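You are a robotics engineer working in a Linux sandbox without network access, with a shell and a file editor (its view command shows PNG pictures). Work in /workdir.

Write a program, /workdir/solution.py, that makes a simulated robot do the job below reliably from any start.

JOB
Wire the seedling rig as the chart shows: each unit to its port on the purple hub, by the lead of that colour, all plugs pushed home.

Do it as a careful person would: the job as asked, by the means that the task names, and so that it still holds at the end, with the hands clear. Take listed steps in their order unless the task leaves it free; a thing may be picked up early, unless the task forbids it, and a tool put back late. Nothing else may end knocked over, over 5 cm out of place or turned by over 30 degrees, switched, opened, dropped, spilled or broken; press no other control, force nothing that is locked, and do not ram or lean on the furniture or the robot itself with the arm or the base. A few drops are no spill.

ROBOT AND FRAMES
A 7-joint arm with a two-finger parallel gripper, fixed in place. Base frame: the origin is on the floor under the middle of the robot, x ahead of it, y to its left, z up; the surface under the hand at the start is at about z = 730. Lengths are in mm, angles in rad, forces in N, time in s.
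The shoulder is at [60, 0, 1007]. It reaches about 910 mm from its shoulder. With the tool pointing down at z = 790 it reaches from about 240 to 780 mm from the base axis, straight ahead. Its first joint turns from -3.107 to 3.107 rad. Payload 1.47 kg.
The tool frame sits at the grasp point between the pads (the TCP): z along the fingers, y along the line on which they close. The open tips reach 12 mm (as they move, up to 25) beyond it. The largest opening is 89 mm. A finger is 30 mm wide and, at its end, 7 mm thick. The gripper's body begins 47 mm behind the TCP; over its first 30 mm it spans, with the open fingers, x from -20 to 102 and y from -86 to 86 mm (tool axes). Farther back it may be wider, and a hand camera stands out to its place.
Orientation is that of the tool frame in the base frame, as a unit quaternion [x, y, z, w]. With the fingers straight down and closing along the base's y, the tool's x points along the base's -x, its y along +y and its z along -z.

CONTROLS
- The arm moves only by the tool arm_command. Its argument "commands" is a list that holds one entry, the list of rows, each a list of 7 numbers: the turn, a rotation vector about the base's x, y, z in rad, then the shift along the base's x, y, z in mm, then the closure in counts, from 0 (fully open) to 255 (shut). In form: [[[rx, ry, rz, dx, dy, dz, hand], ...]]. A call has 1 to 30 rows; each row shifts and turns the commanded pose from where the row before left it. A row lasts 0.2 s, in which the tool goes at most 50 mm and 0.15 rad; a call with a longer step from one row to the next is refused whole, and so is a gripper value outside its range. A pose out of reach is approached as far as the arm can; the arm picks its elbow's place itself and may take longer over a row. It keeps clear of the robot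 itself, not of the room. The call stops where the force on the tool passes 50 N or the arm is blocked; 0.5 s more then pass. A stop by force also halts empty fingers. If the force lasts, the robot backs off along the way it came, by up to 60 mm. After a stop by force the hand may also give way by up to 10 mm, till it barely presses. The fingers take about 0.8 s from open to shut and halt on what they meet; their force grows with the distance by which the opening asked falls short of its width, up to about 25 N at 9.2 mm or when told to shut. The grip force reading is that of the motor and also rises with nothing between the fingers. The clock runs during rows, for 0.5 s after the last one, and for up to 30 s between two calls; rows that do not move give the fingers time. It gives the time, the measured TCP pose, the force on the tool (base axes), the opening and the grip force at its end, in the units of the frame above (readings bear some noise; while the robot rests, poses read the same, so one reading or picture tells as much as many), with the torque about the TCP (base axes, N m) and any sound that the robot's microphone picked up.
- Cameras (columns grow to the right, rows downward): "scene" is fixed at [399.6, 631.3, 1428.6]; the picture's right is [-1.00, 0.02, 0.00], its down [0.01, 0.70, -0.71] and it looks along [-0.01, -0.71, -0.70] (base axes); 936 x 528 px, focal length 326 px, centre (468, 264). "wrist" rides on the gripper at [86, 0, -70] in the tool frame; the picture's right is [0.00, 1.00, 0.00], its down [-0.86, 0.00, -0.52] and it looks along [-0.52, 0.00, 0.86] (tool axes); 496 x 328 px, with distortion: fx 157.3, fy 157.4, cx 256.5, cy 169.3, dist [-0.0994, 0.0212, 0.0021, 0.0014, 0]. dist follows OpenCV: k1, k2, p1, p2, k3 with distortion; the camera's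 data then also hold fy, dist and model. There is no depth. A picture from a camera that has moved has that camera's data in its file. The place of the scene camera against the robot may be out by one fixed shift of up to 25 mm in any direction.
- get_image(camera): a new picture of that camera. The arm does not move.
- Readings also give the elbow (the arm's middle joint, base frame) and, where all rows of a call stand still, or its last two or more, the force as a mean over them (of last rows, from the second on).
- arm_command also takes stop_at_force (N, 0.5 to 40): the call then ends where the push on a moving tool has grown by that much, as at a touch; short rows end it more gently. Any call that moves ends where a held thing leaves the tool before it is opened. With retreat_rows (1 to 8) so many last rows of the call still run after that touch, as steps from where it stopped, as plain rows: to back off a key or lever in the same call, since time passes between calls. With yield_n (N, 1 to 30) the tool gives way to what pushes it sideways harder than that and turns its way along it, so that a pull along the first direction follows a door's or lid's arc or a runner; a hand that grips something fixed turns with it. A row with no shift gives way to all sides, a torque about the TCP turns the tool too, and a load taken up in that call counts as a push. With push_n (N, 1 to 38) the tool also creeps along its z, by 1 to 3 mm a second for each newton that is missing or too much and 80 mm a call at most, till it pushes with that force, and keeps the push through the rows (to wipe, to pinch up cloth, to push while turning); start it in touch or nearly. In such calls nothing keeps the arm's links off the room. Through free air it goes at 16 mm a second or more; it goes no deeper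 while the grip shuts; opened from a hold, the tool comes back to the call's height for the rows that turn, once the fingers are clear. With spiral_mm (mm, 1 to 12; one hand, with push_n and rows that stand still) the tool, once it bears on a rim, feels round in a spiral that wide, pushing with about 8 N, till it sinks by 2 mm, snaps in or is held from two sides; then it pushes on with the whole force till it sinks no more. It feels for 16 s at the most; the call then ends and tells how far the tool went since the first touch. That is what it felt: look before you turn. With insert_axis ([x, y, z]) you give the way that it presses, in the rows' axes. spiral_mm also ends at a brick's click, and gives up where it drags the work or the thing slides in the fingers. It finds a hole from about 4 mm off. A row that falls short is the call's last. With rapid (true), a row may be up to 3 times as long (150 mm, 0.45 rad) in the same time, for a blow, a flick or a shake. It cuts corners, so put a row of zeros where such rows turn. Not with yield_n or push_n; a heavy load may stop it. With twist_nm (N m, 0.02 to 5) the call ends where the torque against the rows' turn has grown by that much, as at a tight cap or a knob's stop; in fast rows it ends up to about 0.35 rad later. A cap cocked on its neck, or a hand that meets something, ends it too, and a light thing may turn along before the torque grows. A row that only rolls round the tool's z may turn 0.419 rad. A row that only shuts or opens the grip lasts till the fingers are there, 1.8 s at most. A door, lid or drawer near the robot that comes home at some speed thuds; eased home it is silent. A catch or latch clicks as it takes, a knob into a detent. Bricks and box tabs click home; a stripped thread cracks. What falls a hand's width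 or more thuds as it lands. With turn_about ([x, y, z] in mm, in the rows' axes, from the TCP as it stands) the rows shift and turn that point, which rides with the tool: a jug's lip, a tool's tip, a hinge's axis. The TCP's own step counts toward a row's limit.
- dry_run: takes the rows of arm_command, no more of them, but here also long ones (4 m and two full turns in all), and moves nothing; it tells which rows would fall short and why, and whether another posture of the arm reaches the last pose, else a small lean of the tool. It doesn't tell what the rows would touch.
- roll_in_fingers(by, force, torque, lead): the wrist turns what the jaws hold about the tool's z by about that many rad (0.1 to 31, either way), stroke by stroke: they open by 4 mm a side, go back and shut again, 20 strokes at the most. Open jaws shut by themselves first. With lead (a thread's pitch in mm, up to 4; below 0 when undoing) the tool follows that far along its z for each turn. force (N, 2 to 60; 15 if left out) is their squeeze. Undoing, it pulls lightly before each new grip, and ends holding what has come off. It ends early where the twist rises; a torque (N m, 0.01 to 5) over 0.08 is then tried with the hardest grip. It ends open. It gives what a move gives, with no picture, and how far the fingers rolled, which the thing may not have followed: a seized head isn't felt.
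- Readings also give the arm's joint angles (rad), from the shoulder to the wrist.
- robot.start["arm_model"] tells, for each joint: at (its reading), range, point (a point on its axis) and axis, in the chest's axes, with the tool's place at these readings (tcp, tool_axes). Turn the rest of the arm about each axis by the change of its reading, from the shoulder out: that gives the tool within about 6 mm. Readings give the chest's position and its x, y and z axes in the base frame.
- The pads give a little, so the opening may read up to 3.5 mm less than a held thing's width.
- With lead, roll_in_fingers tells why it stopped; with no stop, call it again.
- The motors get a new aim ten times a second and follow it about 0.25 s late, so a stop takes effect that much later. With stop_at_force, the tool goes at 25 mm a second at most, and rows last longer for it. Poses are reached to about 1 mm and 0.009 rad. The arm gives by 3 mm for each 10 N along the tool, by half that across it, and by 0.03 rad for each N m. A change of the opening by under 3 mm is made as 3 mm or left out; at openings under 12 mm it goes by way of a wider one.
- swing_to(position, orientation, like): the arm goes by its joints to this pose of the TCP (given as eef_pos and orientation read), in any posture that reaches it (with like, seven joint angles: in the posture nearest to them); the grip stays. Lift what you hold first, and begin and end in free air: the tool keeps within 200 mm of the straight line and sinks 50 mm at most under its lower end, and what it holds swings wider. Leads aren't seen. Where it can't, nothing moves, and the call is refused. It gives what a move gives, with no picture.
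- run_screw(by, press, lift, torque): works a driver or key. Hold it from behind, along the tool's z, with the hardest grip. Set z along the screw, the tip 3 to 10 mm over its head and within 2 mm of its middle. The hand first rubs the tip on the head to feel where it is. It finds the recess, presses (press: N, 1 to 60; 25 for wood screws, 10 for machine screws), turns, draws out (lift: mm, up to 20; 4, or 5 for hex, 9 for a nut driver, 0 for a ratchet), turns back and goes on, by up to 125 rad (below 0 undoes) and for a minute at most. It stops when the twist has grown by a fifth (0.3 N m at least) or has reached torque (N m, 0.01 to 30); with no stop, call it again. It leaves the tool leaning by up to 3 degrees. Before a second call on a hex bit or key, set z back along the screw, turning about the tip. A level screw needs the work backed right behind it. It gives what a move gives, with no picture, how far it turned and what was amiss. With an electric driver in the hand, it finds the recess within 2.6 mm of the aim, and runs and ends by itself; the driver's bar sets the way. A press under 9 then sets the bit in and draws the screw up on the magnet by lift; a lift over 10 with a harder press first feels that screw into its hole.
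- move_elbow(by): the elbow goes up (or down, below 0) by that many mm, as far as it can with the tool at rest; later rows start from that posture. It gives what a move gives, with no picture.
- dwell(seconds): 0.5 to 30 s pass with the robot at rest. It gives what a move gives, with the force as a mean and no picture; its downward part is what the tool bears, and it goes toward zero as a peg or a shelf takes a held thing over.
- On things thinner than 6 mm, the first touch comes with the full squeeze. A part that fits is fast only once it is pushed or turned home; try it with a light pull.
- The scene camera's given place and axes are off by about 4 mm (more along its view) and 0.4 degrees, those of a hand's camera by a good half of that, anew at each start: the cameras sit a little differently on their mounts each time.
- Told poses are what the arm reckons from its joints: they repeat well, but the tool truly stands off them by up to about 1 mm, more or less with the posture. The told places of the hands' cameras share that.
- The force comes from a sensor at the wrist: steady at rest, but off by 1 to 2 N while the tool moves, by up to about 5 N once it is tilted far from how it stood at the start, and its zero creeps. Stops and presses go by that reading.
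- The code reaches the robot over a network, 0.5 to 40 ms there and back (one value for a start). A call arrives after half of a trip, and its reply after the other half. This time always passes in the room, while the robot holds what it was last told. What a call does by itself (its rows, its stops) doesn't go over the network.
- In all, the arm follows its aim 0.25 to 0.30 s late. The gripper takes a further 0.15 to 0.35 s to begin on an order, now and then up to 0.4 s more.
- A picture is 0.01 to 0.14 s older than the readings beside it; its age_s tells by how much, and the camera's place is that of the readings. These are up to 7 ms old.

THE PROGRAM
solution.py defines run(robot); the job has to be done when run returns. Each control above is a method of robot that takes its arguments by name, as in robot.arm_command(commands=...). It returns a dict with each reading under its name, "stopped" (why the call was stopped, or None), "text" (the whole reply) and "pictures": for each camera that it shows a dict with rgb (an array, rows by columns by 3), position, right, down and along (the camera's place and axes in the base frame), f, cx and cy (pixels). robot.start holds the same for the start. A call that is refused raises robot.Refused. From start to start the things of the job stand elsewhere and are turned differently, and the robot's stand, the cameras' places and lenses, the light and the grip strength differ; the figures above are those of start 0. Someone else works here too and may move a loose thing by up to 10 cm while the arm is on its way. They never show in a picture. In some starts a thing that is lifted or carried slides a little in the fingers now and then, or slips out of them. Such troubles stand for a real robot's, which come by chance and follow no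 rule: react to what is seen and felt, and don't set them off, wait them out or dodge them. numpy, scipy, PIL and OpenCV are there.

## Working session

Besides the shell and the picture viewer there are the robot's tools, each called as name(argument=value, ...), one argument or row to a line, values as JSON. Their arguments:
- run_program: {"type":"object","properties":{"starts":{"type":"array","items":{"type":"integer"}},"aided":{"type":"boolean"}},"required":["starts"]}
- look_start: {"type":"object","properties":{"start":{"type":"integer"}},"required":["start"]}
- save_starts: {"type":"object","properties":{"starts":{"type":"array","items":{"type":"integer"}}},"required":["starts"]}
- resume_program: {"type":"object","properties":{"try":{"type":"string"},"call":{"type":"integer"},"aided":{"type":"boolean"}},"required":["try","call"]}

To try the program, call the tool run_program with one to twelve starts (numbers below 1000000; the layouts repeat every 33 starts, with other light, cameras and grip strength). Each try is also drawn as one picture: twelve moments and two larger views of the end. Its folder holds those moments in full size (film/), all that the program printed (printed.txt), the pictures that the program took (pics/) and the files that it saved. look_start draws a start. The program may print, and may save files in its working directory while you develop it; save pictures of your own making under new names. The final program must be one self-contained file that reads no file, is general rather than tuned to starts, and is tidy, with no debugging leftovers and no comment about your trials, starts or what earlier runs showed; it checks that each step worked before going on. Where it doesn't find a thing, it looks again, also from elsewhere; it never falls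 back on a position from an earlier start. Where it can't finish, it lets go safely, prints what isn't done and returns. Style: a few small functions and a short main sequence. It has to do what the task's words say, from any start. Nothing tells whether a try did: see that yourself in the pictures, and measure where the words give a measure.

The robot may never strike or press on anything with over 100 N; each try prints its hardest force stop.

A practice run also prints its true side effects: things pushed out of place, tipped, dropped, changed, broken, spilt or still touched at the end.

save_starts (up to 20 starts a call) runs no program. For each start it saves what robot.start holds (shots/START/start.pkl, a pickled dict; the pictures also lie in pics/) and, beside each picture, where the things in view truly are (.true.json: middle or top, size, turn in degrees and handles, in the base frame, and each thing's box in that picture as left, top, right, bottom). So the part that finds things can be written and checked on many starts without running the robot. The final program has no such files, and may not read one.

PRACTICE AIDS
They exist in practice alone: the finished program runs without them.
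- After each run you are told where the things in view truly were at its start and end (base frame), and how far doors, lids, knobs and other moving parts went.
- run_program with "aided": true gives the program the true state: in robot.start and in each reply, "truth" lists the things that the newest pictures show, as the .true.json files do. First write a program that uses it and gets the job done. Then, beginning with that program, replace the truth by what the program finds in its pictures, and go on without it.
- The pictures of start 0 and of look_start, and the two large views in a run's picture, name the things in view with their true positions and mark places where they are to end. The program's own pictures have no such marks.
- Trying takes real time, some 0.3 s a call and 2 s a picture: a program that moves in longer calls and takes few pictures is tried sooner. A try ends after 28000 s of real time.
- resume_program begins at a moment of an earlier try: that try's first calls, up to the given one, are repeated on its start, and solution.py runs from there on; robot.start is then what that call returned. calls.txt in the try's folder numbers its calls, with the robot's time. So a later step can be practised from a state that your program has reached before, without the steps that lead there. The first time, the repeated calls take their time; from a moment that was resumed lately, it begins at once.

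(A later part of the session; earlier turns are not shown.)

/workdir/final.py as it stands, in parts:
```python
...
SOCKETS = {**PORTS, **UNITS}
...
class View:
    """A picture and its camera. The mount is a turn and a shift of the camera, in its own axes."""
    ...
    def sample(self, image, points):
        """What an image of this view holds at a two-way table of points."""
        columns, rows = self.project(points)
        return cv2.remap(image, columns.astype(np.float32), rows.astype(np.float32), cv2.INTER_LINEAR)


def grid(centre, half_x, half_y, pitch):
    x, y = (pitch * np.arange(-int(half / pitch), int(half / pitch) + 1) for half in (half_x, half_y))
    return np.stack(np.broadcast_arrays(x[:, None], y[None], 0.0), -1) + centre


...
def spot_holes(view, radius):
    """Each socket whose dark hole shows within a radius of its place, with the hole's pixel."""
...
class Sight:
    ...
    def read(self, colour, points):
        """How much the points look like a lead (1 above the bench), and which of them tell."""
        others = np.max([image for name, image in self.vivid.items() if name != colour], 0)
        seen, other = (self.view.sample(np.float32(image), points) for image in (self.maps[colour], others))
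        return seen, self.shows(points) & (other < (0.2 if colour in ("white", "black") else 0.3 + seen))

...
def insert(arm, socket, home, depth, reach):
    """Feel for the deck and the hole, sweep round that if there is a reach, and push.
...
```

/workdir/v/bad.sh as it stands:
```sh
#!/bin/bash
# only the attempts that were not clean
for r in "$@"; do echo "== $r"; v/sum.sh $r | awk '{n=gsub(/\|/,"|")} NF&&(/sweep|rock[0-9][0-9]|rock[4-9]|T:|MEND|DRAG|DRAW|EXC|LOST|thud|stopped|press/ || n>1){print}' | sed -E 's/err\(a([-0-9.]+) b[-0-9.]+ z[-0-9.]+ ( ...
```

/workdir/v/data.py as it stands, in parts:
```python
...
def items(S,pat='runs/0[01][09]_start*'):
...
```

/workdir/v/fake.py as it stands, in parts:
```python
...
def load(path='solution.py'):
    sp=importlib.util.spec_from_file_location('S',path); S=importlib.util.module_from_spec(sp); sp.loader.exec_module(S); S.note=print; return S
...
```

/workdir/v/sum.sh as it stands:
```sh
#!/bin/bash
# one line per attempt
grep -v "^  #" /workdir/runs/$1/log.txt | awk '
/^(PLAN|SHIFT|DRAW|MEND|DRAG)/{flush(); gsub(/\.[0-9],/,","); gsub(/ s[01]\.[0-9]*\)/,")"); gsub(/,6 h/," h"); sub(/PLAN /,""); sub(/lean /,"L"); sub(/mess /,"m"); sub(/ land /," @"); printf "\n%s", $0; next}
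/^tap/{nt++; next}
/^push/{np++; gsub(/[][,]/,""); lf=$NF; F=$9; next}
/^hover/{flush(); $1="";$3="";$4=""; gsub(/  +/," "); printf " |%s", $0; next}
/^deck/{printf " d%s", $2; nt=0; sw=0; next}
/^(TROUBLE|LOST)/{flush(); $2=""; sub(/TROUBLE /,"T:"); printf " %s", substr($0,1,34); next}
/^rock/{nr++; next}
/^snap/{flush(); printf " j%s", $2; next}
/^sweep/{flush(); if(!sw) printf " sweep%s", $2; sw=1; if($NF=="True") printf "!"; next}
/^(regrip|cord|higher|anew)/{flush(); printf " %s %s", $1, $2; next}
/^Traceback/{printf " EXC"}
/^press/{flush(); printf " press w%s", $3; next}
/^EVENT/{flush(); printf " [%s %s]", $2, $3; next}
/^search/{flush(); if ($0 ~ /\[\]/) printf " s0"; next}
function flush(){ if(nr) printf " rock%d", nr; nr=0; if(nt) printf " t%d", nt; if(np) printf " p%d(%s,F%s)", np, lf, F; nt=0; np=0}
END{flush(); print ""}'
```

run_program(
  starts=[125,126,127,128,129,130,131,99,102,104,106,107],
)

```text
start 125: the program ran to its end; ended at 1897 s after 1374 calls; force stops 0; side effects: none; picture: runs/027_start125/film.png
truly, at the start (base frame, mm): red lead middle [152.0, 490.0, 732.0]; red plug middle [145.0, 419.0, 736.0], turned 112.0 degrees; red plug middle [159.0, 384.0, 736.0], turned 112.0 degrees; yellow lead middle [499.0, 137.0, 732.0]; yellow plug middle [374.0, 145.0, 736.0], turned 114.0 degrees; yellow plug middle [390.0, 110.0, 736.0], turned 114.0 degrees; blue lead middle [732.0, 177.0, 732.0]; blue plug middle [627.0, 111.0, 736.0], turned 131.0 degrees; blue plug middle [652.0, 83.0, 736.0], turned 131.0 degrees; green lead middle [236.0, 684.0, 732.0]; green plug middle [125.0, 629.0, 736.0], turned 122.0 degrees; green plug middle [147.0, 598.0, 736.0], turned 126.0 degrees; black lead middle [131.0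, 679.0, 732.0]; black plug middle [17.0, 638.0, 736.0], turned 118.0 degrees; black plug middle [35.0, 604.0, 736.0], turned 118.0 degrees; white lead middle [608.0, 32.0, 732.0]
truly, at the end (base frame, mm): red lead middle [329.0, 475.0, 796.0]; red plug middle [303.0, 537.0, 781.0], turned -119.0 degrees; red plug middle [351.0, 361.0, 781.0], turned 179.0 degrees; yellow lead middle [344.0, 493.0, 791.0]; yellow plug middle [289.0, 423.0, 781.0], turned 162.0 degrees; yellow plug middle [354.0, 486.0, 782.0], turned -156.0 degrees; blue lead middle [385.0, 412.0, 793.0]; blue plug middle [382.0, 329.0, 781.0], turned 170.0 degrees; blue plug middle [405.0, 435.0, 781.0], turned -60.0 degrees; green lead middle [390.0, 367.0, 794.0]; green plug middle [456.0, 384.0, 781.0], turned 92.0 degrees; green plug middle [320.0, 392.0, 781.0], turned 2.0 degrees; black lead middle [509.0, 285.0, 794.0]; black plug middle [443.0, 267.0, 784.0], turned 109.0 degrees; black plug middle [507.0, 333.0, 783.0], turned -139.0 degrees; white lead middle [509.0, 286.0, 793.0]
All twelve plugs are home.

start 126: the program ran to its end; ended at 1155 s after 950 calls; force stops 0; side effects: none; picture: runs/027_start126/film.png
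truly, at the start (base frame, mm): red lead middle [227.0, 451.0, 738.0]; red plug middle [144.0, 360.0, 736.0], turned 150.0 degrees; red plug middle [177.0, 341.0, 736.0], turned 150.0 degrees; yellow lead middle [586.0, 120.0, 734.0]; yellow plug middle [465.0, 103.0, 736.0], turned 111.0 degrees; yellow plug middle [480.0, 67.0, 736.0], turned 111.0 degrees; blue lead middle [749.0, 112.0, 732.0]; blue plug middle [676.0, 13.0, 736.0], turned 152.0 degrees; blue plug middle [709.0, -5.0, 736.0], turned 152.0 degrees; green lead middle [196.0, 517.0, 732.0]; green plug middle [89.0, 455.0, 736.0], turned 124.0 degrees; green plug middle [113.0, 426.0, 736.0], turned 129.0 degrees; black lead middle [156.0, 556.0, 733.0]; black plug middle [32.0, 543.0, 736.0], turned 98.0 degrees; black plug middle [51.0, 510.0, 736.0], turned 103.0 degrees; white lead middle [619.0, 92.0, 732.0]
truly, at the end (base frame, mm): red lead middle [400.0, 436.0, 814.0]; red plug middle [339.0, 501.0, 781.0], turned 8.0 degrees; red plug middle [386.0, 325.0, 781.0], turned 158.0 degrees; yellow lead middle [362.0, 441.0, 792.0]; yellow plug middle [389.0, 450.0, 781.0], turned -35.0 degrees; yellow plug middle [324.0, 387.0, 781.0], turned 175.0 degrees; blue lead middle [397.0, 373.0, 805.0]; blue plug middle [417.0, 294.0, 781.0], turned 174.0 degrees; blue plug middle [440.0, 399.0, 781.0], turned 135.0 degrees; green lead middle [420.0, 350.0, 804.0]; green plug middle [355.0, 356.0, 781.0], turned 108.0 degrees; green plug middle [491.0, 349.0, 781.0], turned -24.0 degrees; black lead middle [472.0, 299.0, 843.0]; black plug middle [480.0, 233.0, 784.0], turned 126.0 degrees; black plug middle [542.0, 298.0, 783.0], turned 95.0 degrees; white lead middle [532.0, 244.0, 791.0]
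All twelve plugs are home.

start 127: the program ran to its end; ended at 1152 s after 908 calls; force stops 0; side effects: none; picture: runs/027_start127/film.png
truly, at the start (base frame, mm): red lead middle [348.0, 541.0, 732.0]; red plug middle [254.0, 461.0, 736.0], turned 139.0 degrees; red plug middle [283.0, 437.0, 736.0], turned 139.0 degrees; yellow lead middle [628.0, 52.0, 732.0]; yellow plug middle [516.0, -2.0, 736.0], turned 145.0 degrees; yellow plug middle [547.0, -23.0, 736.0], turned 145.0 degrees; blue lead middle [837.0, -46.0, 732.0]; blue plug middle [731.0, -110.0, 736.0], turned 130.0 degrees; blue plug middle [756.0, -139.0, 736.0], turned 130.0 degrees; green lead middle [224.0, 443.0, 732.0]; green plug middle [162.0, 344.0, 736.0], turned 142.0 degrees; green plug middle [192.0, 321.0, 736.0], turned 142.0 degrees; black lead middle [167.0, 651.0, 732.0]; black plug middle [94.0, 554.0, 736.0], turned 152.0 degrees; black plug middle [128.0, 537.0, 736.0], turned 152.0 degrees; white lead middle [747.0, -26.0, 732.0]
truly, at the end (base frame, mm): red lead middle [470.0, 335.0, 803.0]; red plug middle [409.0, 431.0, 781.0], turned 112.0 degrees; red plug middle [457.0, 255.0, 781.0], turned 99.0 degrees; yellow lead middle [398.0, 361.0, 783.0]; yellow plug middle [460.0, 380.0, 781.0], turned 155.0 degrees; yellow plug middle [395.0, 317.0, 781.0], turned 102.0 degrees; blue lead middle [492.0, 279.0, 795.0]; blue plug middle [511.0, 329.0, 781.0], turned 136.0 degrees; blue plug middle [488.0, 224.0, 781.0], turned -55.0 degrees; green lead middle [524.0, 264.0, 788.0]; green plug middle [562.0, 278.0, 781.0], turned -60.0 degrees; green plug middle [426.0, 286.0, 781.0], turned 101.0 degrees; black lead middle [577.0, 193.0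, 794.0]; black plug middle [613.0, 227.0, 783.0], turned -37.0 degrees; black plug middle [550.0, 161.0, 783.0], turned 121.0 degrees; white lead middle [565.0, 198.0, 792.0]
All twelve plugs are home.

start 128: the program ran to its end; ended at 1166 s after 935 calls; force stops 1, the hardest at 50 N; side effects: none; picture: runs/027_start128/film.png
truly, at the start (base frame, mm): red lead middle [269.0, 417.0, 732.0]; red plug middle [244.0, 354.0, 736.0], turned 99.0 degrees; red plug middle [250.0, 317.0, 736.0], turned 99.0 degrees; yellow lead middle [574.0, 115.0, 733.0]; yellow plug middle [480.0, 151.0, 736.0], turned 146.0 degrees; yellow plug middle [511.0, 130.0, 736.0], turned 146.0 degrees; blue lead middle [727.0, 37.0, 732.0]; blue plug middle [687.0, -80.0, 736.0], turned 170.0 degrees; blue plug middle [724.0, -86.0, 736.0], turned 170.0 degrees; green lead middle [291.0, 521.0, 733.0]; green plug middle [173.0, 495.0, 736.0], turned 109.0 degrees; green plug middle [185.0, 459.0, 736.0], turned 109.0 degrees; black lead middle [249.0, 659.0, 732.0]; black plug middle [128.0, 663.0, 736.0], turned 97.0 degrees; black plug middle [133.0, 625.0, 736.0], turned 97.0 degrees; white lead middle [603.0, 124.0, 740.0]
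truly, at the end (base frame, mm): red lead middle [479.0, 415.0, 800.0]; red plug middle [457.0, 325.0, 781.0], turned 100.0 degrees; red plug middle [409.0, 501.0, 781.0], turned 130.0 degrees; yellow lead middle [414.0, 411.0, 790.0]; yellow plug middle [395.0, 388.0, 781.0], turned 119.0 degrees; yellow plug middle [460.0, 450.0, 781.0], turned 148.0 degrees; blue lead middle [477.0, 384.0, 790.0]; blue plug middle [511.0, 399.0, 781.0], turned 69.0 degrees; blue plug middle [488.0, 294.0, 781.0], turned 166.0 degrees; green lead middle [535.0, 340.0, 793.0]; green plug middle [426.0, 356.0, 781.0], turned 107.0 degrees; green plug middle [562.0, 349.0, 781.0], turned -146.0 degrees; black lead middle [626.0, 247.0, 806.0]; black plug middle [613.0, 298.0, 783.0], turned 6.0 degrees; black plug middle [550.0, 232.0, 783.0], turned 114.0 degrees; white lead middle [596.0, 267.0, 790.0]
All twelve plugs are home.

start 129: the program ran to its end; ended at 1173 s after 909 calls; force stops 0; side effects: none; picture: runs/027_start129/film.png
truly, at the start (base frame, mm): red lead middle [192.0, 525.0, 732.0]; red plug middle [175.0, 451.0, 736.0], turned 110.0 degrees; red plug middle [188.0, 416.0, 736.0], turned 110.0 degrees; yellow lead middle [564.0, 182.0, 733.0]; yellow plug middle [446.0, 148.0, 736.0], turned 113.0 degrees; yellow plug middle [462.0, 114.0, 736.0], turned 117.0 degrees; blue lead middle [802.0, 192.0, 732.0]; blue plug middle [723.0, 97.0, 736.0], turned 149.0 degrees; blue plug middle [755.0, 78.0, 736.0], turned 149.0 degrees; green lead middle [102.0, 650.0, 733.0]; green plug middle [46.0, 540.0, 736.0], turned 165.0 degrees; green plug middle [83.0, 528.0, 736.0], turned 156.0 degrees; black lead middle [124.0, 651.0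, 734.0]; black plug middle [3.0, 627.0, 736.0], turned 110.0 degrees; black plug middle [23.0, 585.0, 736.0], turned 111.0 degrees; white lead middle [623.0, 159.0, 733.0]
truly, at the end (base frame, mm): red lead middle [370.0, 518.0, 788.0]; red plug middle [386.0, 396.0, 781.0], turned 120.0 degrees; red plug middle [339.0, 572.0, 781.0], turned 117.0 degrees; yellow lead middle [353.0, 542.0, 806.0]; yellow plug middle [389.0, 521.0, 781.0], turned -92.0 degrees; yellow plug middle [324.0, 458.0, 781.0], turned 158.0 degrees; blue lead middle [438.0, 453.0, 792.0]; blue plug middle [417.0, 365.0, 781.0], turned 171.0 degrees; blue plug middle [440.0, 470.0, 781.0], turned 162.0 degrees; green lead middle [452.0, 488.0, 801.0]; green plug middle [355.0, 427.0, 781.0], turned 109.0 degrees; green plug middle [491.0, 419.0, 781.0], turned 176.0 degrees; black lead middle [512.0, 319.0, 795.0]; black plug middle [479.0, 302.0, 783.0], turned -62.0 degrees; black plug middle [543.0, 368.0, 783.0], turned 48.0 degrees; white lead middle [532.0, 327.0, 797.0]
All twelve plugs are home.

start 130: the program ran to its end; ended at 1232 s after 941 calls; force stops 0; side effects: none; picture: runs/027_start130/film.png
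truly, at the start (base frame, mm): red lead middle [177.0, 508.0, 734.0]; red plug middle [92.0, 430.0, 736.0], turned 125.0 degrees; red plug middle [113.0, 399.0, 736.0], turned 125.0 degrees; yellow lead middle [488.0, 138.0, 732.0]; yellow plug middle [388.0, 177.0, 736.0], turned 140.0 degrees; yellow plug middle [417.0, 153.0, 736.0], turned 140.0 degrees; blue lead middle [810.0, 115.0, 732.0]; blue plug middle [700.0, 58.0, 736.0], turned 126.0 degrees; blue plug middle [723.0, 27.0, 736.0], turned 126.0 degrees; green lead middle [148.0, 523.0, 732.0]; green plug middle [31.0, 485.0, 736.0], turned 117.0 degrees; green plug middle [48.0, 451.0, 736.0], turned 117.0 degrees; black lead middle [59.0, 696.0, 732.0]; black plug middle [-37.0, 622.0, 736.0], turned 137.0 degrees; black plug middle [-9.0, 596.0, 736.0], turned 137.0 degrees; white lead middle [534.0, 107.0, 733.0]
truly, at the end (base frame, mm): red lead middle [357.0, 458.0, 792.0]; red plug middle [351.0, 361.0, 781.0], turned 160.0 degrees; red plug middle [303.0, 537.0, 781.0], turned -26.0 degrees; yellow lead middle [319.0, 442.0, 795.0]; yellow plug middle [289.0, 423.0, 782.0], turned -152.0 degrees; yellow plug middle [354.0, 486.0, 781.0], turned 156.0 degrees; blue lead middle [354.0, 405.0, 821.0]; blue plug middle [382.0, 329.0, 781.0], turned 168.0 degrees; blue plug middle [405.0, 435.0, 781.0], turned 147.0 degrees; green lead middle [369.0, 415.0, 816.0]; green plug middle [319.0, 392.0, 781.0], turned 159.0 degrees; green plug middle [456.0, 384.0, 781.0], turned 143.0 degrees; black lead middle [469.0, 298.0, 792.0]; black plug middle [507.0, 333.0, 783.0], turned -33.0 degrees; black plug middle [444.0, 267.0, 783.0], turned 105.0 degrees; white lead middle [444.0, 324.0, 806.0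]
All twelve plugs are home.

start 131: the program ran to its end; ended at 1782 s after 1433 calls; force stops 0; side effects: none; picture: runs/027_start131/film.png
truly, at the start (base frame, mm): red lead middle [407.0, 188.0, 734.0]; red plug middle [352.0, 132.0, 736.0], turned 80.0 degrees; red plug middle [346.0, 95.0, 736.0], turned 80.0 degrees; yellow lead middle [449.0, -313.0, 732.0]; yellow plug middle [332.0, -274.0, 736.0], turned 102.0 degrees; yellow plug middle [340.0, -311.0, 736.0], turned 102.0 degrees; blue lead middle [462.0, -554.0, 732.0]; blue plug middle [346.0, -514.0, 736.0], turned 80.0 degrees; blue plug middle [339.0, -551.0, 736.0], turned 80.0 degrees; green lead middle [499.0, 278.0, 732.0]; green plug middle [376.0, 290.0, 736.0], turned 94.0 degrees; green plug middle [378.0, 252.0, 736.0], turned 94.0 degrees; black lead middle [449.0, 357.0, 732.0]; black plug middle [328.0, 362.0, 736.0], turned 97.0 degrees; black plug middle [332.0, 324.0, 736.0], turned 97.0 degrees; white lead middle [513.0, -403.0, 732.0]
truly, at the end (base frame, mm): red lead middle [471.0, 21.0, 795.0]; red plug middle [453.0, -43.0, 781.0], turned 21.0 degrees; red plug middle [544.0, 115.0, 781.0], turned -101.0 degrees; yellow lead middle [485.0, 27.0, 795.0]; yellow plug middle [544.0, 43.0, 781.0], turned 118.0 degrees; yellow plug middle [453.0, 45.0, 781.0], turned 111.0 degrees; blue lead middle [476.0, -7.0, 809.0]; blue plug middle [453.0, -87.0, 781.0], turned 125.0 degrees; blue plug middle [544.0, -29.0, 781.0], turned 87.0 degrees; green lead middle [480.0, -49.0, 796.0]; green plug middle [544.0, -101.0, 781.0], turned 94.0 degrees; green plug middle [453.0, 1.0, 781.0], turned 150.0 degrees; black lead middle [524.0, -121.0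, 829.0]; black plug middle [453.0, -175.0, 783.0], turned 81.0 degrees; black plug middle [544.0, -173.0, 783.0], turned 172.0 degrees; white lead middle [510.0, -186.0, 791.0]
All twelve plugs are home.

start 99: the program ran to its end; ended at 1105 s after 840 calls; force stops 0; side effects: none; picture: runs/027_start99/film.png
truly, at the start (base frame, mm): red lead middle [614.0, 285.0, 732.0]; red plug middle [492.0, 302.0, 736.0], turned 91.0 degrees; red plug middle [492.0, 264.0, 736.0], turned 91.0 degrees; yellow lead middle [408.0, -264.0, 732.0]; yellow plug middle [344.0, -162.0, 736.0], turned 74.0 degrees; yellow plug middle [334.0, -198.0, 736.0], turned 74.0 degrees; blue lead middle [468.0, -472.0, 732.0]; blue plug middle [346.0, -454.0, 736.0], turned 91.0 degrees; blue plug middle [347.0, -492.0, 736.0], turned 91.0 degrees; green lead middle [428.0, 344.0, 732.0]; green plug middle [312.0, 386.0, 736.0], turned 77.0 degrees; green plug middle [304.0, 349.0, 736.0], turned 77.0 degrees; black lead middle [591.0, 491.0, 732.0]; black plug middle [477.0, 451.0, 736.0], turned 119.0 degrees; black plug middle [495.0, 417.0, 736.0], turned 119.0 degrees; white lead middle [486.0, -392.0, 732.0]
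truly, at the end (base frame, mm): red lead middle [477.0, 74.0, 789.0]; red plug middle [544.0, 165.0, 781.0], turned -47.0 degrees; red plug middle [453.0, 7.0, 781.0], turned 37.0 degrees; yellow lead middle [476.0, 129.0, 795.0]; yellow plug middle [544.0, 93.0, 781.0], turned 170.0 degrees; yellow plug middle [453.0, 95.0, 781.0], turned 134.0 degrees; blue lead middle [562.0, -10.0, 799.0]; blue plug middle [453.0, -37.0, 781.0], turned 123.0 degrees; blue plug middle [544.0, 21.0, 781.0], turned 60.0 degrees; green lead middle [543.0, -10.0, 797.0]; green plug middle [544.0, -51.0, 781.0], turned 113.0 degrees; green plug middle [453.0, 51.0, 781.0], turned 58.0 degrees; black lead middle [540.0, -70.0, 806.0]; black plug middle [544.0, -123.0, 783.0], turned 106.0 degrees; black plug middle [453.0, -125.0, 784.0], turned 131.0 degrees; white lead middle [507.0, -76.0, 801.0]
All twelve plugs are home.

start 102: the program ran to its end; ended at 1286 s after 1004 calls; force stops 0; side effects: none; picture: runs/027_start102/film.png
truly, at the start (base frame, mm): red lead middle [240.0, 573.0, 733.0]; red plug middle [174.0, 473.0, 736.0], turned 158.0 degrees; red plug middle [206.0, 452.0, 736.0], turned 156.0 degrees; yellow lead middle [618.0, 121.0, 732.0]; yellow plug middle [498.0, 96.0, 736.0], turned 111.0 degrees; yellow plug middle [511.0, 60.0, 736.0], turned 111.0 degrees; blue lead middle [826.0, 28.0, 734.0]; blue plug middle [701.0, 8.0, 736.0], turned 106.0 degrees; blue plug middle [719.0, -25.0, 736.0], turned 103.0 degrees; green lead middle [162.0, 574.0, 734.0]; green plug middle [54.0, 509.0, 736.0], turned 128.0 degrees; green plug middle [81.0, 485.0, 736.0], turned 129.0 degrees; black lead middle [127.0, 708.0, 732.0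]; black plug middle [58.0, 608.0, 736.0], turned 155.0 degrees; black plug middle [93.0, 591.0, 736.0], turned 155.0 degrees; white lead middle [739.0, 4.0, 732.0]
truly, at the end (base frame, mm): red lead middle [380.0, 457.0, 803.0]; red plug middle [374.0, 537.0, 781.0], turned -14.0 degrees; red plug middle [421.0, 361.0, 781.0], turned 175.0 degrees; yellow lead middle [367.0, 449.0, 800.0]; yellow plug middle [359.0, 423.0, 781.0], turned 166.0 degrees; yellow plug middle [425.0, 486.0, 781.0], turned -22.0 degrees; blue lead middle [523.0, 381.0, 806.0]; blue plug middle [453.0, 330.0, 781.0], turned 122.0 degrees; blue plug middle [476.0, 435.0, 781.0], turned 178.0 degrees; green lead middle [473.0, 447.0, 799.0]; green plug middle [390.0, 392.0, 781.0], turned -76.0 degrees; green plug middle [527.0, 384.0, 781.0], turned 12.0 degrees; black lead middle [575.0, 353.0, 809.0]; black plug middle [514.0, 267.0, 783.0], turned 176.0 degrees; black plug middle [577.0, 333.0, 783.0], turned -166.0 degrees; white lead middle [527.0, 298.0, 792.0]
All twelve plugs are home.

start 104: the program ran to its end; ended at 1177 s after 992 calls; force stops 0; side effects: none; picture: runs/027_start104/film.png
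truly, at the start (base frame, mm): red lead middle [228.0, 482.0, 732.0]; red plug middle [154.0, 418.0, 736.0], turned 100.0 degrees; red plug middle [161.0, 381.0, 736.0], turned 100.0 degrees; yellow lead middle [641.0, 127.0, 733.0]; yellow plug middle [529.0, 77.0, 736.0], turned 122.0 degrees; yellow plug middle [549.0, 45.0, 736.0], turned 123.0 degrees; blue lead middle [683.0, 70.0, 733.0]; blue plug middle [641.0, -51.0, 736.0], turned 169.0 degrees; blue plug middle [682.0, -48.0, 736.0], turned 166.0 degrees; green lead middle [238.0, 640.0, 733.0]; green plug middle [136.0, 571.0, 736.0], turned 132.0 degrees; green plug middle [163.0, 542.0, 736.0], turned 133.0 degrees; black lead middle [108.0, 562.0, 732.0]; black plug middle [12.0, 489.0, 736.0], turned 136.0 degrees; black plug middle [40.0, 463.0, 736.0], turned 136.0 degrees; white lead middle [746.0, 59.0, 734.0]
truly, at the end (base frame, mm): red lead middle [371.0, 457.0, 806.0]; red plug middle [386.0, 325.0, 781.0], turned 99.0 degrees; red plug middle [339.0, 501.0, 781.0], turned 125.0 degrees; yellow lead middle [323.0, 461.0, 794.0]; yellow plug middle [324.0, 387.0, 781.0], turned -177.0 degrees; yellow plug middle [390.0, 450.0, 781.0], turned 15.0 degrees; blue lead middle [399.0, 388.0, 793.0]; blue plug middle [440.0, 399.0, 781.0], turned 101.0 degrees; blue plug middle [417.0, 294.0, 781.0], turned 170.0 degrees; green lead middle [464.0, 376.0, 804.0]; green plug middle [491.0, 349.0, 781.0], turned 124.0 degrees; green plug middle [355.0, 356.0, 781.0], turned 106.0 degrees; black lead middle [552.0, 257.0, 801.0]; black plug middle [479.0, 232.0, 783.0], turned 101.0 degrees; black plug middle [542.0, 298.0, 783.0], turned -67.0 degrees; white lead middle [526.0, 263.0, 799.0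]
All twelve plugs are home.

start 106: the program ran to its end; ended at 936 s after 767 calls; force stops 0; side effects: none; picture: runs/027_start106/film.png
truly, at the start (base frame, mm): red lead middle [219.0, 482.0, 733.0]; red plug middle [156.0, 375.0, 736.0], turned 158.0 degrees; red plug middle [192.0, 362.0, 736.0], turned 159.0 degrees; yellow lead middle [738.0, 147.0, 734.0]; yellow plug middle [628.0, 92.0, 736.0], turned 124.0 degrees; yellow plug middle [650.0, 61.0, 736.0], turned 128.0 degrees; blue lead middle [760.0, 67.0, 732.0]; blue plug middle [726.0, -52.0, 736.0], turned 170.0 degrees; blue plug middle [763.0, -56.0, 736.0], turned 175.0 degrees; green lead middle [283.0, 567.0, 732.0]; green plug middle [164.0, 535.0, 736.0], turned 115.0 degrees; green plug middle [180.0, 501.0, 736.0], turned 118.0 degrees; black lead middle [159.0, 598.0, 732.0]; black plug middle [72.0, 514.0, 736.0], turned 143.0 degrees; black plug middle [102.0, 491.0, 736.0], turned 143.0 degrees; white lead middle [592.0, 92.0, 741.0]
truly, at the end (base frame, mm): red lead middle [400.0, 392.0, 793.0]; red plug middle [374.0, 466.0, 781.0], turned -53.0 degrees; red plug middle [421.0, 290.0, 781.0], turned 144.0 degrees; yellow lead middle [365.0, 398.0, 795.0]; yellow plug middle [425.0, 415.0, 781.0], turned 126.0 degrees; yellow plug middle [359.0, 352.0, 781.0], turned 94.0 degrees; blue lead middle [438.0, 341.0, 804.0]; blue plug middle [453.0, 259.0, 781.0], turned 163.0 degrees; blue plug middle [476.0, 364.0, 781.0], turned 132.0 degrees; green lead middle [495.0, 315.0, 797.0]; green plug middle [390.0, 321.0, 781.0], turned 100.0 degrees; green plug middle [527.0, 313.0, 781.0], turned -79.0 degrees; black lead middle [587.0, 227.0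, 804.0]; black plug middle [514.0, 196.0, 783.0], turned 117.0 degrees; black plug middle [578.0, 262.0, 783.0], turned -108.0 degrees; white lead middle [577.0, 207.0, 790.0]
All twelve plugs are home.

start 107: the program ran to its end; ended at 1107 s after 881 calls; force stops 0; side effects: none; picture: runs/027_start107/film.png
truly, at the start (base frame, mm): red lead middle [315.0, 576.0, 732.0]; red plug middle [203.0, 536.0, 736.0], turned 108.0 degrees; red plug middle [215.0, 500.0, 736.0], turned 108.0 degrees; yellow lead middle [548.0, 118.0, 732.0]; yellow plug middle [457.0, 35.0, 736.0], turned 169.0 degrees; yellow plug middle [494.0, 27.0, 736.0], turned 169.0 degrees; blue lead middle [625.0, 54.0, 732.0]; blue plug middle [528.0, -23.0, 736.0], turned 137.0 degrees; blue plug middle [556.0, -48.0, 736.0], turned 137.0 degrees; green lead middle [143.0, 542.0, 732.0]; green plug middle [51.0, 460.0, 736.0], turned 141.0 degrees; green plug middle [80.0, 436.0, 736.0], turned 141.0 degrees; black lead middle [45.0, 647.0, 732.0]; black plug middle [-32.0, 554.0, 736.0], turned 150.0 degrees; black plug middle [1.0, 534.0, 736.0], turned 150.0 degrees; white lead middle [738.0, 58.0, 732.0]
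truly, at the end (base frame, mm): red lead middle [376.0, 415.0, 798.0]; red plug middle [386.0, 325.0, 781.0], turned 105.0 degrees; red plug middle [339.0, 501.0, 781.0], turned -124.0 degrees; yellow lead middle [333.0, 437.0, 787.0]; yellow plug middle [390.0, 450.0, 781.0], turned 160.0 degrees; yellow plug middle [324.0, 388.0, 781.0], turned 166.0 degrees; blue lead middle [407.0, 370.0, 802.0]; blue plug middle [441.0, 399.0, 781.0], turned -30.0 degrees; blue plug middle [417.0, 294.0, 781.0], turned 168.0 degrees; green lead middle [462.0, 377.0, 794.0]; green plug middle [492.0, 348.0, 781.0], turned 139.0 degrees; green plug middle [355.0, 356.0, 781.0], turned 105.0 degrees; black lead middle [517.0, 227.0, 793.0]; black plug middle [479.0, 232.0, 783.0], turned 173.0 degrees; black plug middle [541.0, 297.0, 784.0], turned 113.0 degrees; white lead middle [537.0, 253.0, 800.0]
All twelve plugs are home.
```

```bash
cd /workdir; cp -r src src_v7; v/bad.sh $(cd runs; ls -d 027_*); grep -B6 -A6 "EVENT.*force" runs/027_start128/log.txt | cut -c1-260; ls runs/027_start128 runs/027_start128/film
```

```text
== 027_start102
red C (-85,239 h-2.77) L45 @282.0 | 9  d-0.0 t1 p21(4.8,F24.4) rg12.1 p12(6.1,F20.1) | 9  d-0.3 t1 sweep12 t1 p20(4.0,F21.8) rg12.1 p13(6.0,F22.0) anew  | 9  d-0.3 t1 sweep12 t1 p19(6.7,F21.7) rg12.1 p8(6.3,F14.3) [snap] p1(1.9,F8.6) j4.4 p9(6.7,F15.7)
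yellow LIGHT (-103,-180 h-1.81) L52 @0 | 17  d0.7 t1 p17(6.1,F14.2) [snap] p1(2.2,F9.9) j3.9 rg12.1 p10(6.8,F15.3) s0+ LOST 
DRAG green 28 (-39,185,18 h2.09) cord 2.4
green B (-141,-87 h1.68) L58 m0.37 @-194.0 T: something lies under the finger
== 027_start104
red SOIL (-112,286 h2.42) L52 @0 | 11  d0.8 rock14 t14 p44(1.6,F22.0) rg0.0 T: the plug did not stay in the so
red SOIL (-40,296 h2.23) L52 @0 | 13  d1.6 rock5 t4 p25(6.0,F16.8) [snap] p1(1.8,F11.2) j4.2 rg11.6 p10(6.8,F15.5)
yellow A (-72,-255 h2.90) L52 @-150.0 | 15  d-2.0 t1 p16(5.8,F17.6) [snap] p1(1.2,F12.1) j4.6 rg12.0 p9(6.8,F17.1) LOST 
DRAW OUT yellow A -150.0 True higher -0.5 [pop] | 16  d-0.9 t1 p16(6.1,F14.0) [snap] p1(2.2,F8.2) j3.9 rg12.0 p9(6.7,F15.9)
green TANK (-105,-270 h-1.92) L52 @0 | 22  d-0.1 t1 p20(4.1,F16.2) [snap] p1(2.8,F16.3) j1.3 rg12.0 [pop] | 22  d-0.4 t1 sweep12 t1 p20(6.2,F20.9) rg12.0 p11(6.0,F14.3) [snap] p1(2.0,F9.5) j4.0 p11(6.6,F17.1)
white P1 (-60,-354 h2.49) L30 m0.31 @194.0 T: something lies under the finger
== 027_start106
== 027_start107
yellow A (-132,-263 h-2.55) L52 @-150.0 | 13  d-0.4 t1 p16(5.9,F15.5) [snap] p1(1.9,F11.0) j4.0 rg12.0 p7(6.8,F15.7) LOST 
DRAW OUT yellow A -150.0 True higher 0.5 [pop] | 14  d0.8 t1 p16(6.1,F14.8) [snap] p1(2.2,F8.4) j3.9 rg12.0 p10(6.6,F15.9)
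white P1 (-41,-349 h2.71) L30 m0.17 @194.0 T: something lies under the finger
== 027_start125
red C (-102,208 h2.75) L38 @282.0 | 9  d-0.4 t1 p15(5.2,F9.8) [snap] p1(3.1,F9.3) j2.1 rg12.1 p8(6.0,F15.4) s0+ LOST 
DRAW OUT red C 282.0 True higher -0.1 [pop] | 12  d-8.9 T: the plug sits wrong in the fing
red C (-112,35 h2.18) L38 m0.13 @-238.0 T: something lies under the finger
red C (-131,91 h2.47) L38 m0.09 @-238.0 T: something lies under the finger
yellow A (-131,-148 h2.79) L58 m0.44 @-150.0 T: something lies under the finger s0+
SHIFT yellow A (-131,-148 h2.79) L17 m0.45 T: something lies under the finger LOST 
DRAG yellow 48 (-55,-263 h2.09) cord 2.0
yellow LIGHT (-113,358 h1.48) L58 @0 | 52  d-0.0 rock16 t4 p37(7.8,F20.8) rg12.1 p10(5.6,F14.0) [snap] p1(2.7,F11.5) j2.9 p9(6.6,F16.9)
green B (-128,212 h-1.94) L58 @-194.0 T: the arm can't bring the plug th
green TANK (-146,227 h-0.46) L58 m0.04 @0 T: the arm can't bring the plug th
white P1 (-142,-312 h2.59) L58 @194.0 T: the plug doesn't lie where it d
white P1 (-162,-345 h2.61) L58 @194.0 T: the plug doesn't lie where it d
black P2 (-40,454 h2.83) L30 @150.0 | 82  d0.4 t4 p16(6.9,F23.3) rg12.1 p14(5.4,F21.3) | 82  d1.4 t9 sweep12 t1 p18(7.5,F20.9) rg12.1 p11(5.2,F21.7) anew  | 82  d2.0 t1 sweep12! t1 p16(7.1,F21.2) rg12.1 p14(6.1,F20.8) | 82  d1.5 t1 sweep25 t1 p15(6.9,F20.5) rg12.1 p10(5.7,F18.0) [snap] p1(2.1,F10.3) j3.6 p10(6.8,F17.2) s0 s0
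== 027_start126
red SOIL (-144,301 h2.10) L52 m0.1 @0 T: something lies under the finger
red SOIL (-157,241 h2.07) L58 @0 T: the fingers did not shut on the
black P2 (-98,426 h2.53) L58 @150.0 | 35  d1.1 t1 p13(6.6,F14.4) [snap] p1(2.5,F9.7) j4.1 rg11.5 p9(6.6,F15.9) s0+ LOST 
DRAW OUT black P2 150.0 True higher 0.0 [pop] | 39  d-4.6 t7 p23(6.5,F21.0) rg12.0 p13(4.6,F16.9) [snap] p1(0.7,F10.8) j3.9 p12(6.7,F17.6)
== 027_start127
blue AIR (-134,197 h1.81) L58 @0 | 29  d1.2 t1 p23(4.0,F20.3) rg11.9 p13(5.4,F20.3) | 29  d0.4 t1 sweep12 t1 p21(8.6,F22.8) rg11.9 p11(4.0,F14.6) [snap] p1(0.0,F10.9) j3.9 p11(6.8,F16.4)
black P2 (-32,454 h-2.83) L30 @150.0 | 31  d-0.9 t1 p18(5.4,F22.6) rg11.9 p11(5.6,F20.5) | 31  d-0.0 t1 sweep12 t1 p13(6.8,F14.7) [snap] p1(2.9,F9.0) j3.8 rg11.9 p8(6.7,F16.4)
== 027_start128
red SOIL (-107,-285 h-2.68) L52 m0.14 @0 T: something lies under the finger
black PUMP (-115,120 h2.03) L52 @0 | 37  d-5.4 T: the plug sits wrong in the fing
SHIFT black PUMP (-114,129 h2.79) L17 LOST 
DRAW OUT black P2 -370.0 True higher -0.1 [pop] | 42  d0.6 t3 p15(6.5,F15.0) [snap] p1(2.6,F9.1) j3.9 rg12.1 p11(6.8,F16.8)
== 027_start129
green TANK (-108,-229 h-2.14) L52 @0 T: something lies under the finger
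green TANK (-129,-212 h-2.12) L52 @0 | 25  d1.9 rock5 t2 p27(6.3,F16.3) [snap] p1(1.6,F11.0) j4.8 rg12.0 p10(6.6,F15.5)
white P1 (-95,-381 h-1.90) L58 @194.0 | 27  d5.2 T: the plug sits wrong in the fing
blue AIR (-112,302 h2.18) L52 m0.14 @0 T: something lies under the finger
== 027_start130
red SOIL (-130,306 h2.55) L58 m0.35 @0 T: something lies under the finger
SHIFT red SOIL (-130,306 h2.55) L17 m0.34 T: something lies under the finger LOST 
DRAW OUT red C -238.0 True higher 0.6 [pop] | 14  d-2.6 t1 p18(6.4,F17.3) [snap] p1(2.0,F10.1) j4.4 rg12.1 p9(6.6,F15.8)
red SOIL (-104,-284 h-1.65) L58 m0.19 @0 T: something lies under the finger
== 027_start131
yellow A (-110,-245 h-2.94) L52 @-150.0 | 13  d0.4 t3 p21(4.3,F21.4) rg11.9 p8(6.0,F13.7) [snap] p1(5.6,F14.7) j0.4 [pop] | 13  d0.6 t1 sweep12 t1 p13(6.6,F13.4) [snap] p1(3.4,F8.0) j3.1 rg11.9 p9(5.7,F17.0)
green B (-71,316 h-3.07) L52 @-194.0 | 17  d-0.3 t3 p20(4.6,F20.5) rg11.9 p12(5.7,F20.2) | 17  d-0.3 t1 sweep12! t1 p21(3.8,F21.4) rg11.9 p8(6.0,F16.4) [snap] p1(5.1,F17.2) j0.9 [pop] anew  | 17  d-0.3 t1 sweep12! t1 p20(3.3,F21.5) rg11.9 p12(5.8,F22.7) | 17  d-0.7 t2 sweep25! t1 p17(3.9,F20.8) rg11.9 p12(5.8,F19.2) [snap] p1(5.5,F20.9) j0.3 [pop] anew  | 17  d-0.5 t1 sweep12! t1 p21(3.3,F21.7) rg11.9 p13(5.7,F20.9) 
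DRAW OUT green B -194.0 True higher 0.0 [pop] | 18  d2.9 t1 p20(4.1,F22.3) rg11.9 p12(5.8,F20.2) | 18  d-0.2 t1 sweep12 t1 p19(3.7,F14.4) [snap] p1(3.5,F15.5) j0.2 rg11.9 [pop] anew  | 18  d-1.2 t3 sweep12! t1 p16(6.2,F15.2) [snap] p1(3.2,F10.6) j3.0 rg11.9 p9(5.8,F15.6)
blue D (-106,-448 h2.96) L30 @238.0 | 26  d0.4 t1 p17(4.8,F20.4) rg11.9 p9(5.9,F22.2) | 26  d0.7 t1 sweep12 t1 p13(6.1,F14.4) [snap] p1(2.8,F7.9) j3.3 rg11.9 p7(6.1,F16.4)
black P2 (-119,390 h-3.03) L58 @150.0 T: the arm can't bring the plug th
SHIFT black P2 (-132,-174 h-0.53) L17 LOST 
DRAG black 36 (-99,-108 h0.79) cord 2.3
== 027_start99
yellow A (-115,-184 h2.87) L52 @-150.0 | 13  d-0.6 t1 p14(5.9,F14.7) [snap] p1(2.6,F9.3) j3.4 rg12.1 p10(6.5,F16.3) LOST 
DRAW OUT yellow A -150.0 True higher 0.0 [pop] | 14  d0.1 rock1 t1 p15(6.3,F13.6) [snap] p1(2.7,F8.0) j3.6 rg12.1 p10(6.3,F15.1)
push [70.21, -166.98, 73.62, 2.6, -0.68] [-1.7, 0.6, 13.4] left 6.6
  #530 arm_c 1  t 661.4 real 1138 [641.5, 241.9, 803.4] F [-1.1, -1.2, 13.5] w 12.1 q [0.51, 0.6, -0.26, 1.87, -1.71, -0.08, -1.3]  
push [70.14, -166.91, 73.42, 2.6, -0.68] [-1.0, 0.0, 14.0] left 6.5
  #531 arm_c 1  t 662.1 real 1139 [641.4, 241.7, 803.1] F [-1.4, -1.4, 14.3] w 12.1 q [0.5, 0.6, -0.26, 1.86, -1.73, -0.08, -1.28]  
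push [69.93, -166.98, 73.12, 2.59, -0.68] [-1.4, 0.1, 14.8] left 6.2
  #532 arm_c 1  t 663.0 real 1140 [641.5, 241.7, 800.0] F [1.3, 0.0, 0.3] w 12.1 q [0.5, 0.61, -0.25, 1.86, -1.74, -0.08, -1.28] snap stopped in row 1: the force on the tool passed its limit at 50 N (the readings are from after the stop); the c
EVENT #532 snap stopped in row 1: the force on the tool passed its limit at 50 N (the readings are from after the stop); the commanded pose is now the measured one
push [70.0, -167.05, 70.02, 2.6, -0.68] [1.5, -0.8, 0.8] left 3.0
snap 3.2 0.8
  #533 arm_c 1  t 664.1 real 1141 [641.4, 241.5, 800.2] F [0.46, -0.88, 0.75] w 16.8 q [0.5, 0.61, -0.25, 1.86, -1.74, -0.08, -1.28]  
  #534 arm_c 3  t 665.2 real 1142 [653.7, 244.9, 805.6] F [-0.5, -0.6, -0.3] w 16.8 q [0.48, 0.61, -0.23, 1.87, -1.48, -0.07, -1.55]  
  #535 arm_c 1  t 666.5 real 1143 [654.3, 244.4, 805.9] F [-0.09, -0.37, -0.19] w 12.1 q [0.47, 0.61, -0.23, 1.87, -1.47, -0.07, -1.56]  
regrip 12.1
runs/027_start128:
calls.txt
data.pkl
film
film.png
log.txt
pics
printed.txt
solution.py

runs/027_start128/film:
00_0s.png
01_40s.png
02_90s.png
03_128s.png
04_182s.png
05_287s.png
06_397s.png
07_608s.png
08_714s.png
09_834s.png
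10_1027s.png
11_1166s.png
```

View /workdir/runs/027_start128/film.png

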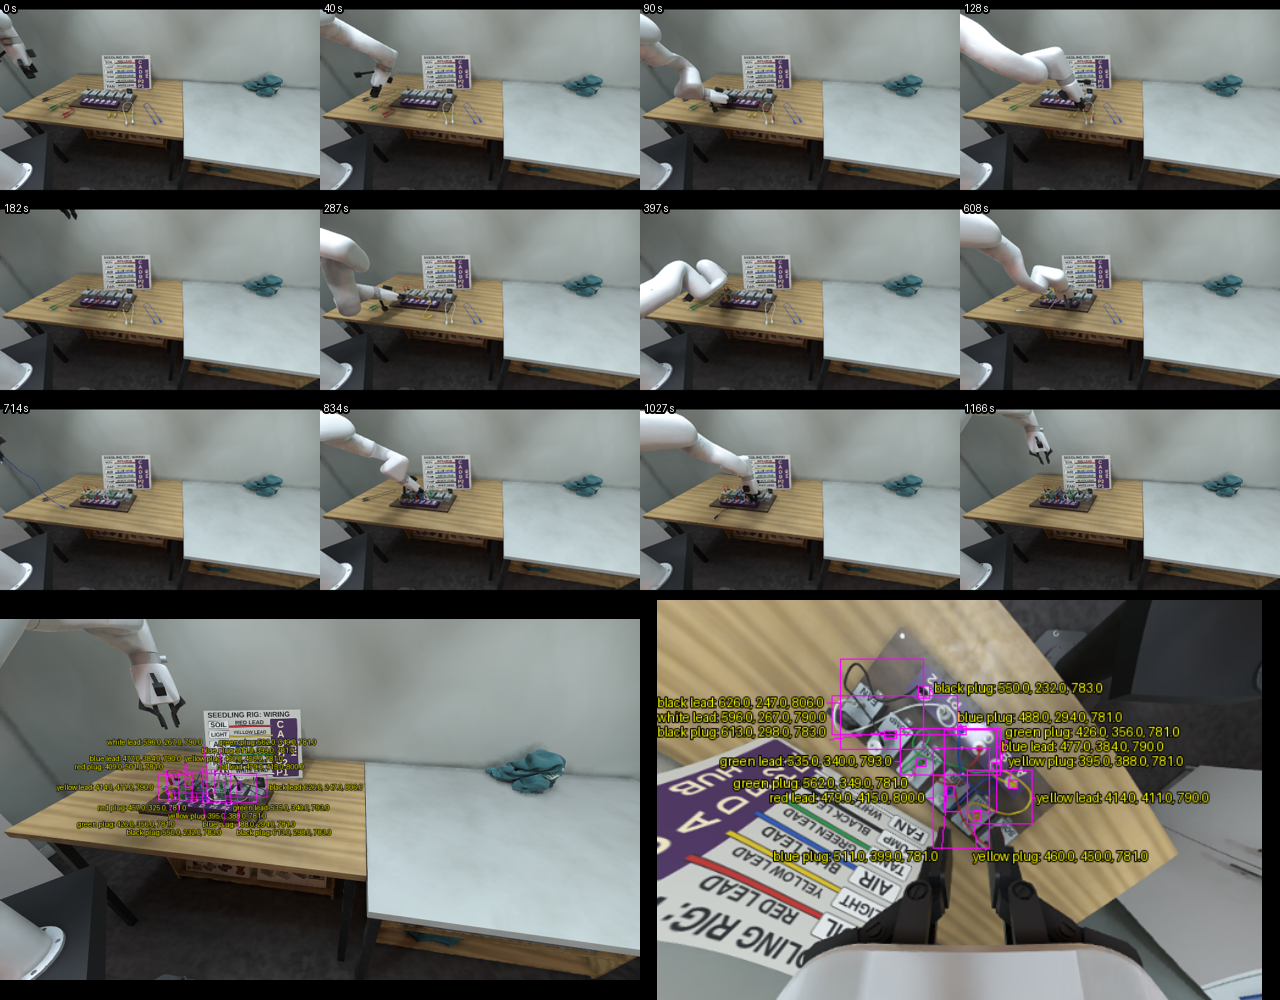

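```bash
cd /workdir && grep -h "EVENT.*limit" runs/02[0-7]_*/log.txt | grep -o "at [0-9]* N" | sort | uniq -c
cat > v/t25.py <<'E'
# which sockets look empty in overview pictures, against which are
import sys,glob,pickle,re,numpy as np,collections
sys.path.insert(0,'/workdir')
import final as S
C=collections.Counter(); FP=collections.Counter()
for run in sorted(glob.glob('/workdir/runs/024_start*')):
    D=pickle.load(open(run+'/data.pkl','rb')); L=open(run+'/log.txt').read().split('\n')
    done=[]
    for l in L:
        if l.startswith('OVERVIEW'):
            _,c,i=l.split(); done.append(c)
            full={n for cc,u,p in S.CHART if cc in done for n in (u,p)}
            v=S.View(D['log'][int(i)]['pic'],D['origin'],D['frame'],D['mount'])
            holes={next(n for n,s in S.SOCKETS.items() if s is so) for so,_ in S.spot_holes(v,2)}
            for n in S.SOCKETS:
                C[(n in full,n in holes)]+=1
                if n in full and n in holes: FP[n]+=1
print(C,FP)
E
python v/t25.py
cat > v/endw.py <<'E'
# the last wrist picture of each run, as a top view of the rig at plug height
import sys,glob,pickle,json,numpy as np,cv2
sys.path.insert(0,'/workdir')
import final as S
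tiles=[]
for run in sorted(glob.glob(f'/workdir/runs/{sys.argv[1]}_start*'),key=lambda r:int(r.split('start')[1])):
    D=pickle.load(open(run+'/data.pkl','rb'))
    v=S.View(D['log'][-1]['pic'],D['origin'],D['frame'],D['mount'])
    pts=S.grid([45,-60,62],100,170,0.8)[::-1,::-1]
    im=np.uint8(np.clip(v.sample(v.rgb,pts)*1.3,0,255)).copy()
    for n in ('P1','FAN'):
        s=S.SOCKETS[n]; cv2.circle(im,(int((110-s[1])/0.8),int((145-s[0])/0.8)),20,(255,0,0),1)
    cv2.putText(im,run.split('start')[1],(4,16),0,0.55,(255,255,0),2); tiles.append(im)
while len(tiles)%3: tiles.append(tiles[0]*0)
cv2.imwrite('/workdir/v/a.png',np.vstack([np.hstack(tiles[i:i+3]) for i in range(0,len(tiles),3)])[...,::-1])
E
python v/endw.py 027
```

```text
      3 at 50 N
Counter({(False, True): 326, (True, True): 299, (True, False): 217, (False, False): 34}) Counter({'C': 50, 'A': 49, 'SOIL': 35, 'TANK': 34, 'P1': 33, 'LIGHT': 23, 'D': 23, 'AIR': 21, 'P2': 11, 'B': 9, 'FAN': 8, 'PUMP': 3})
```

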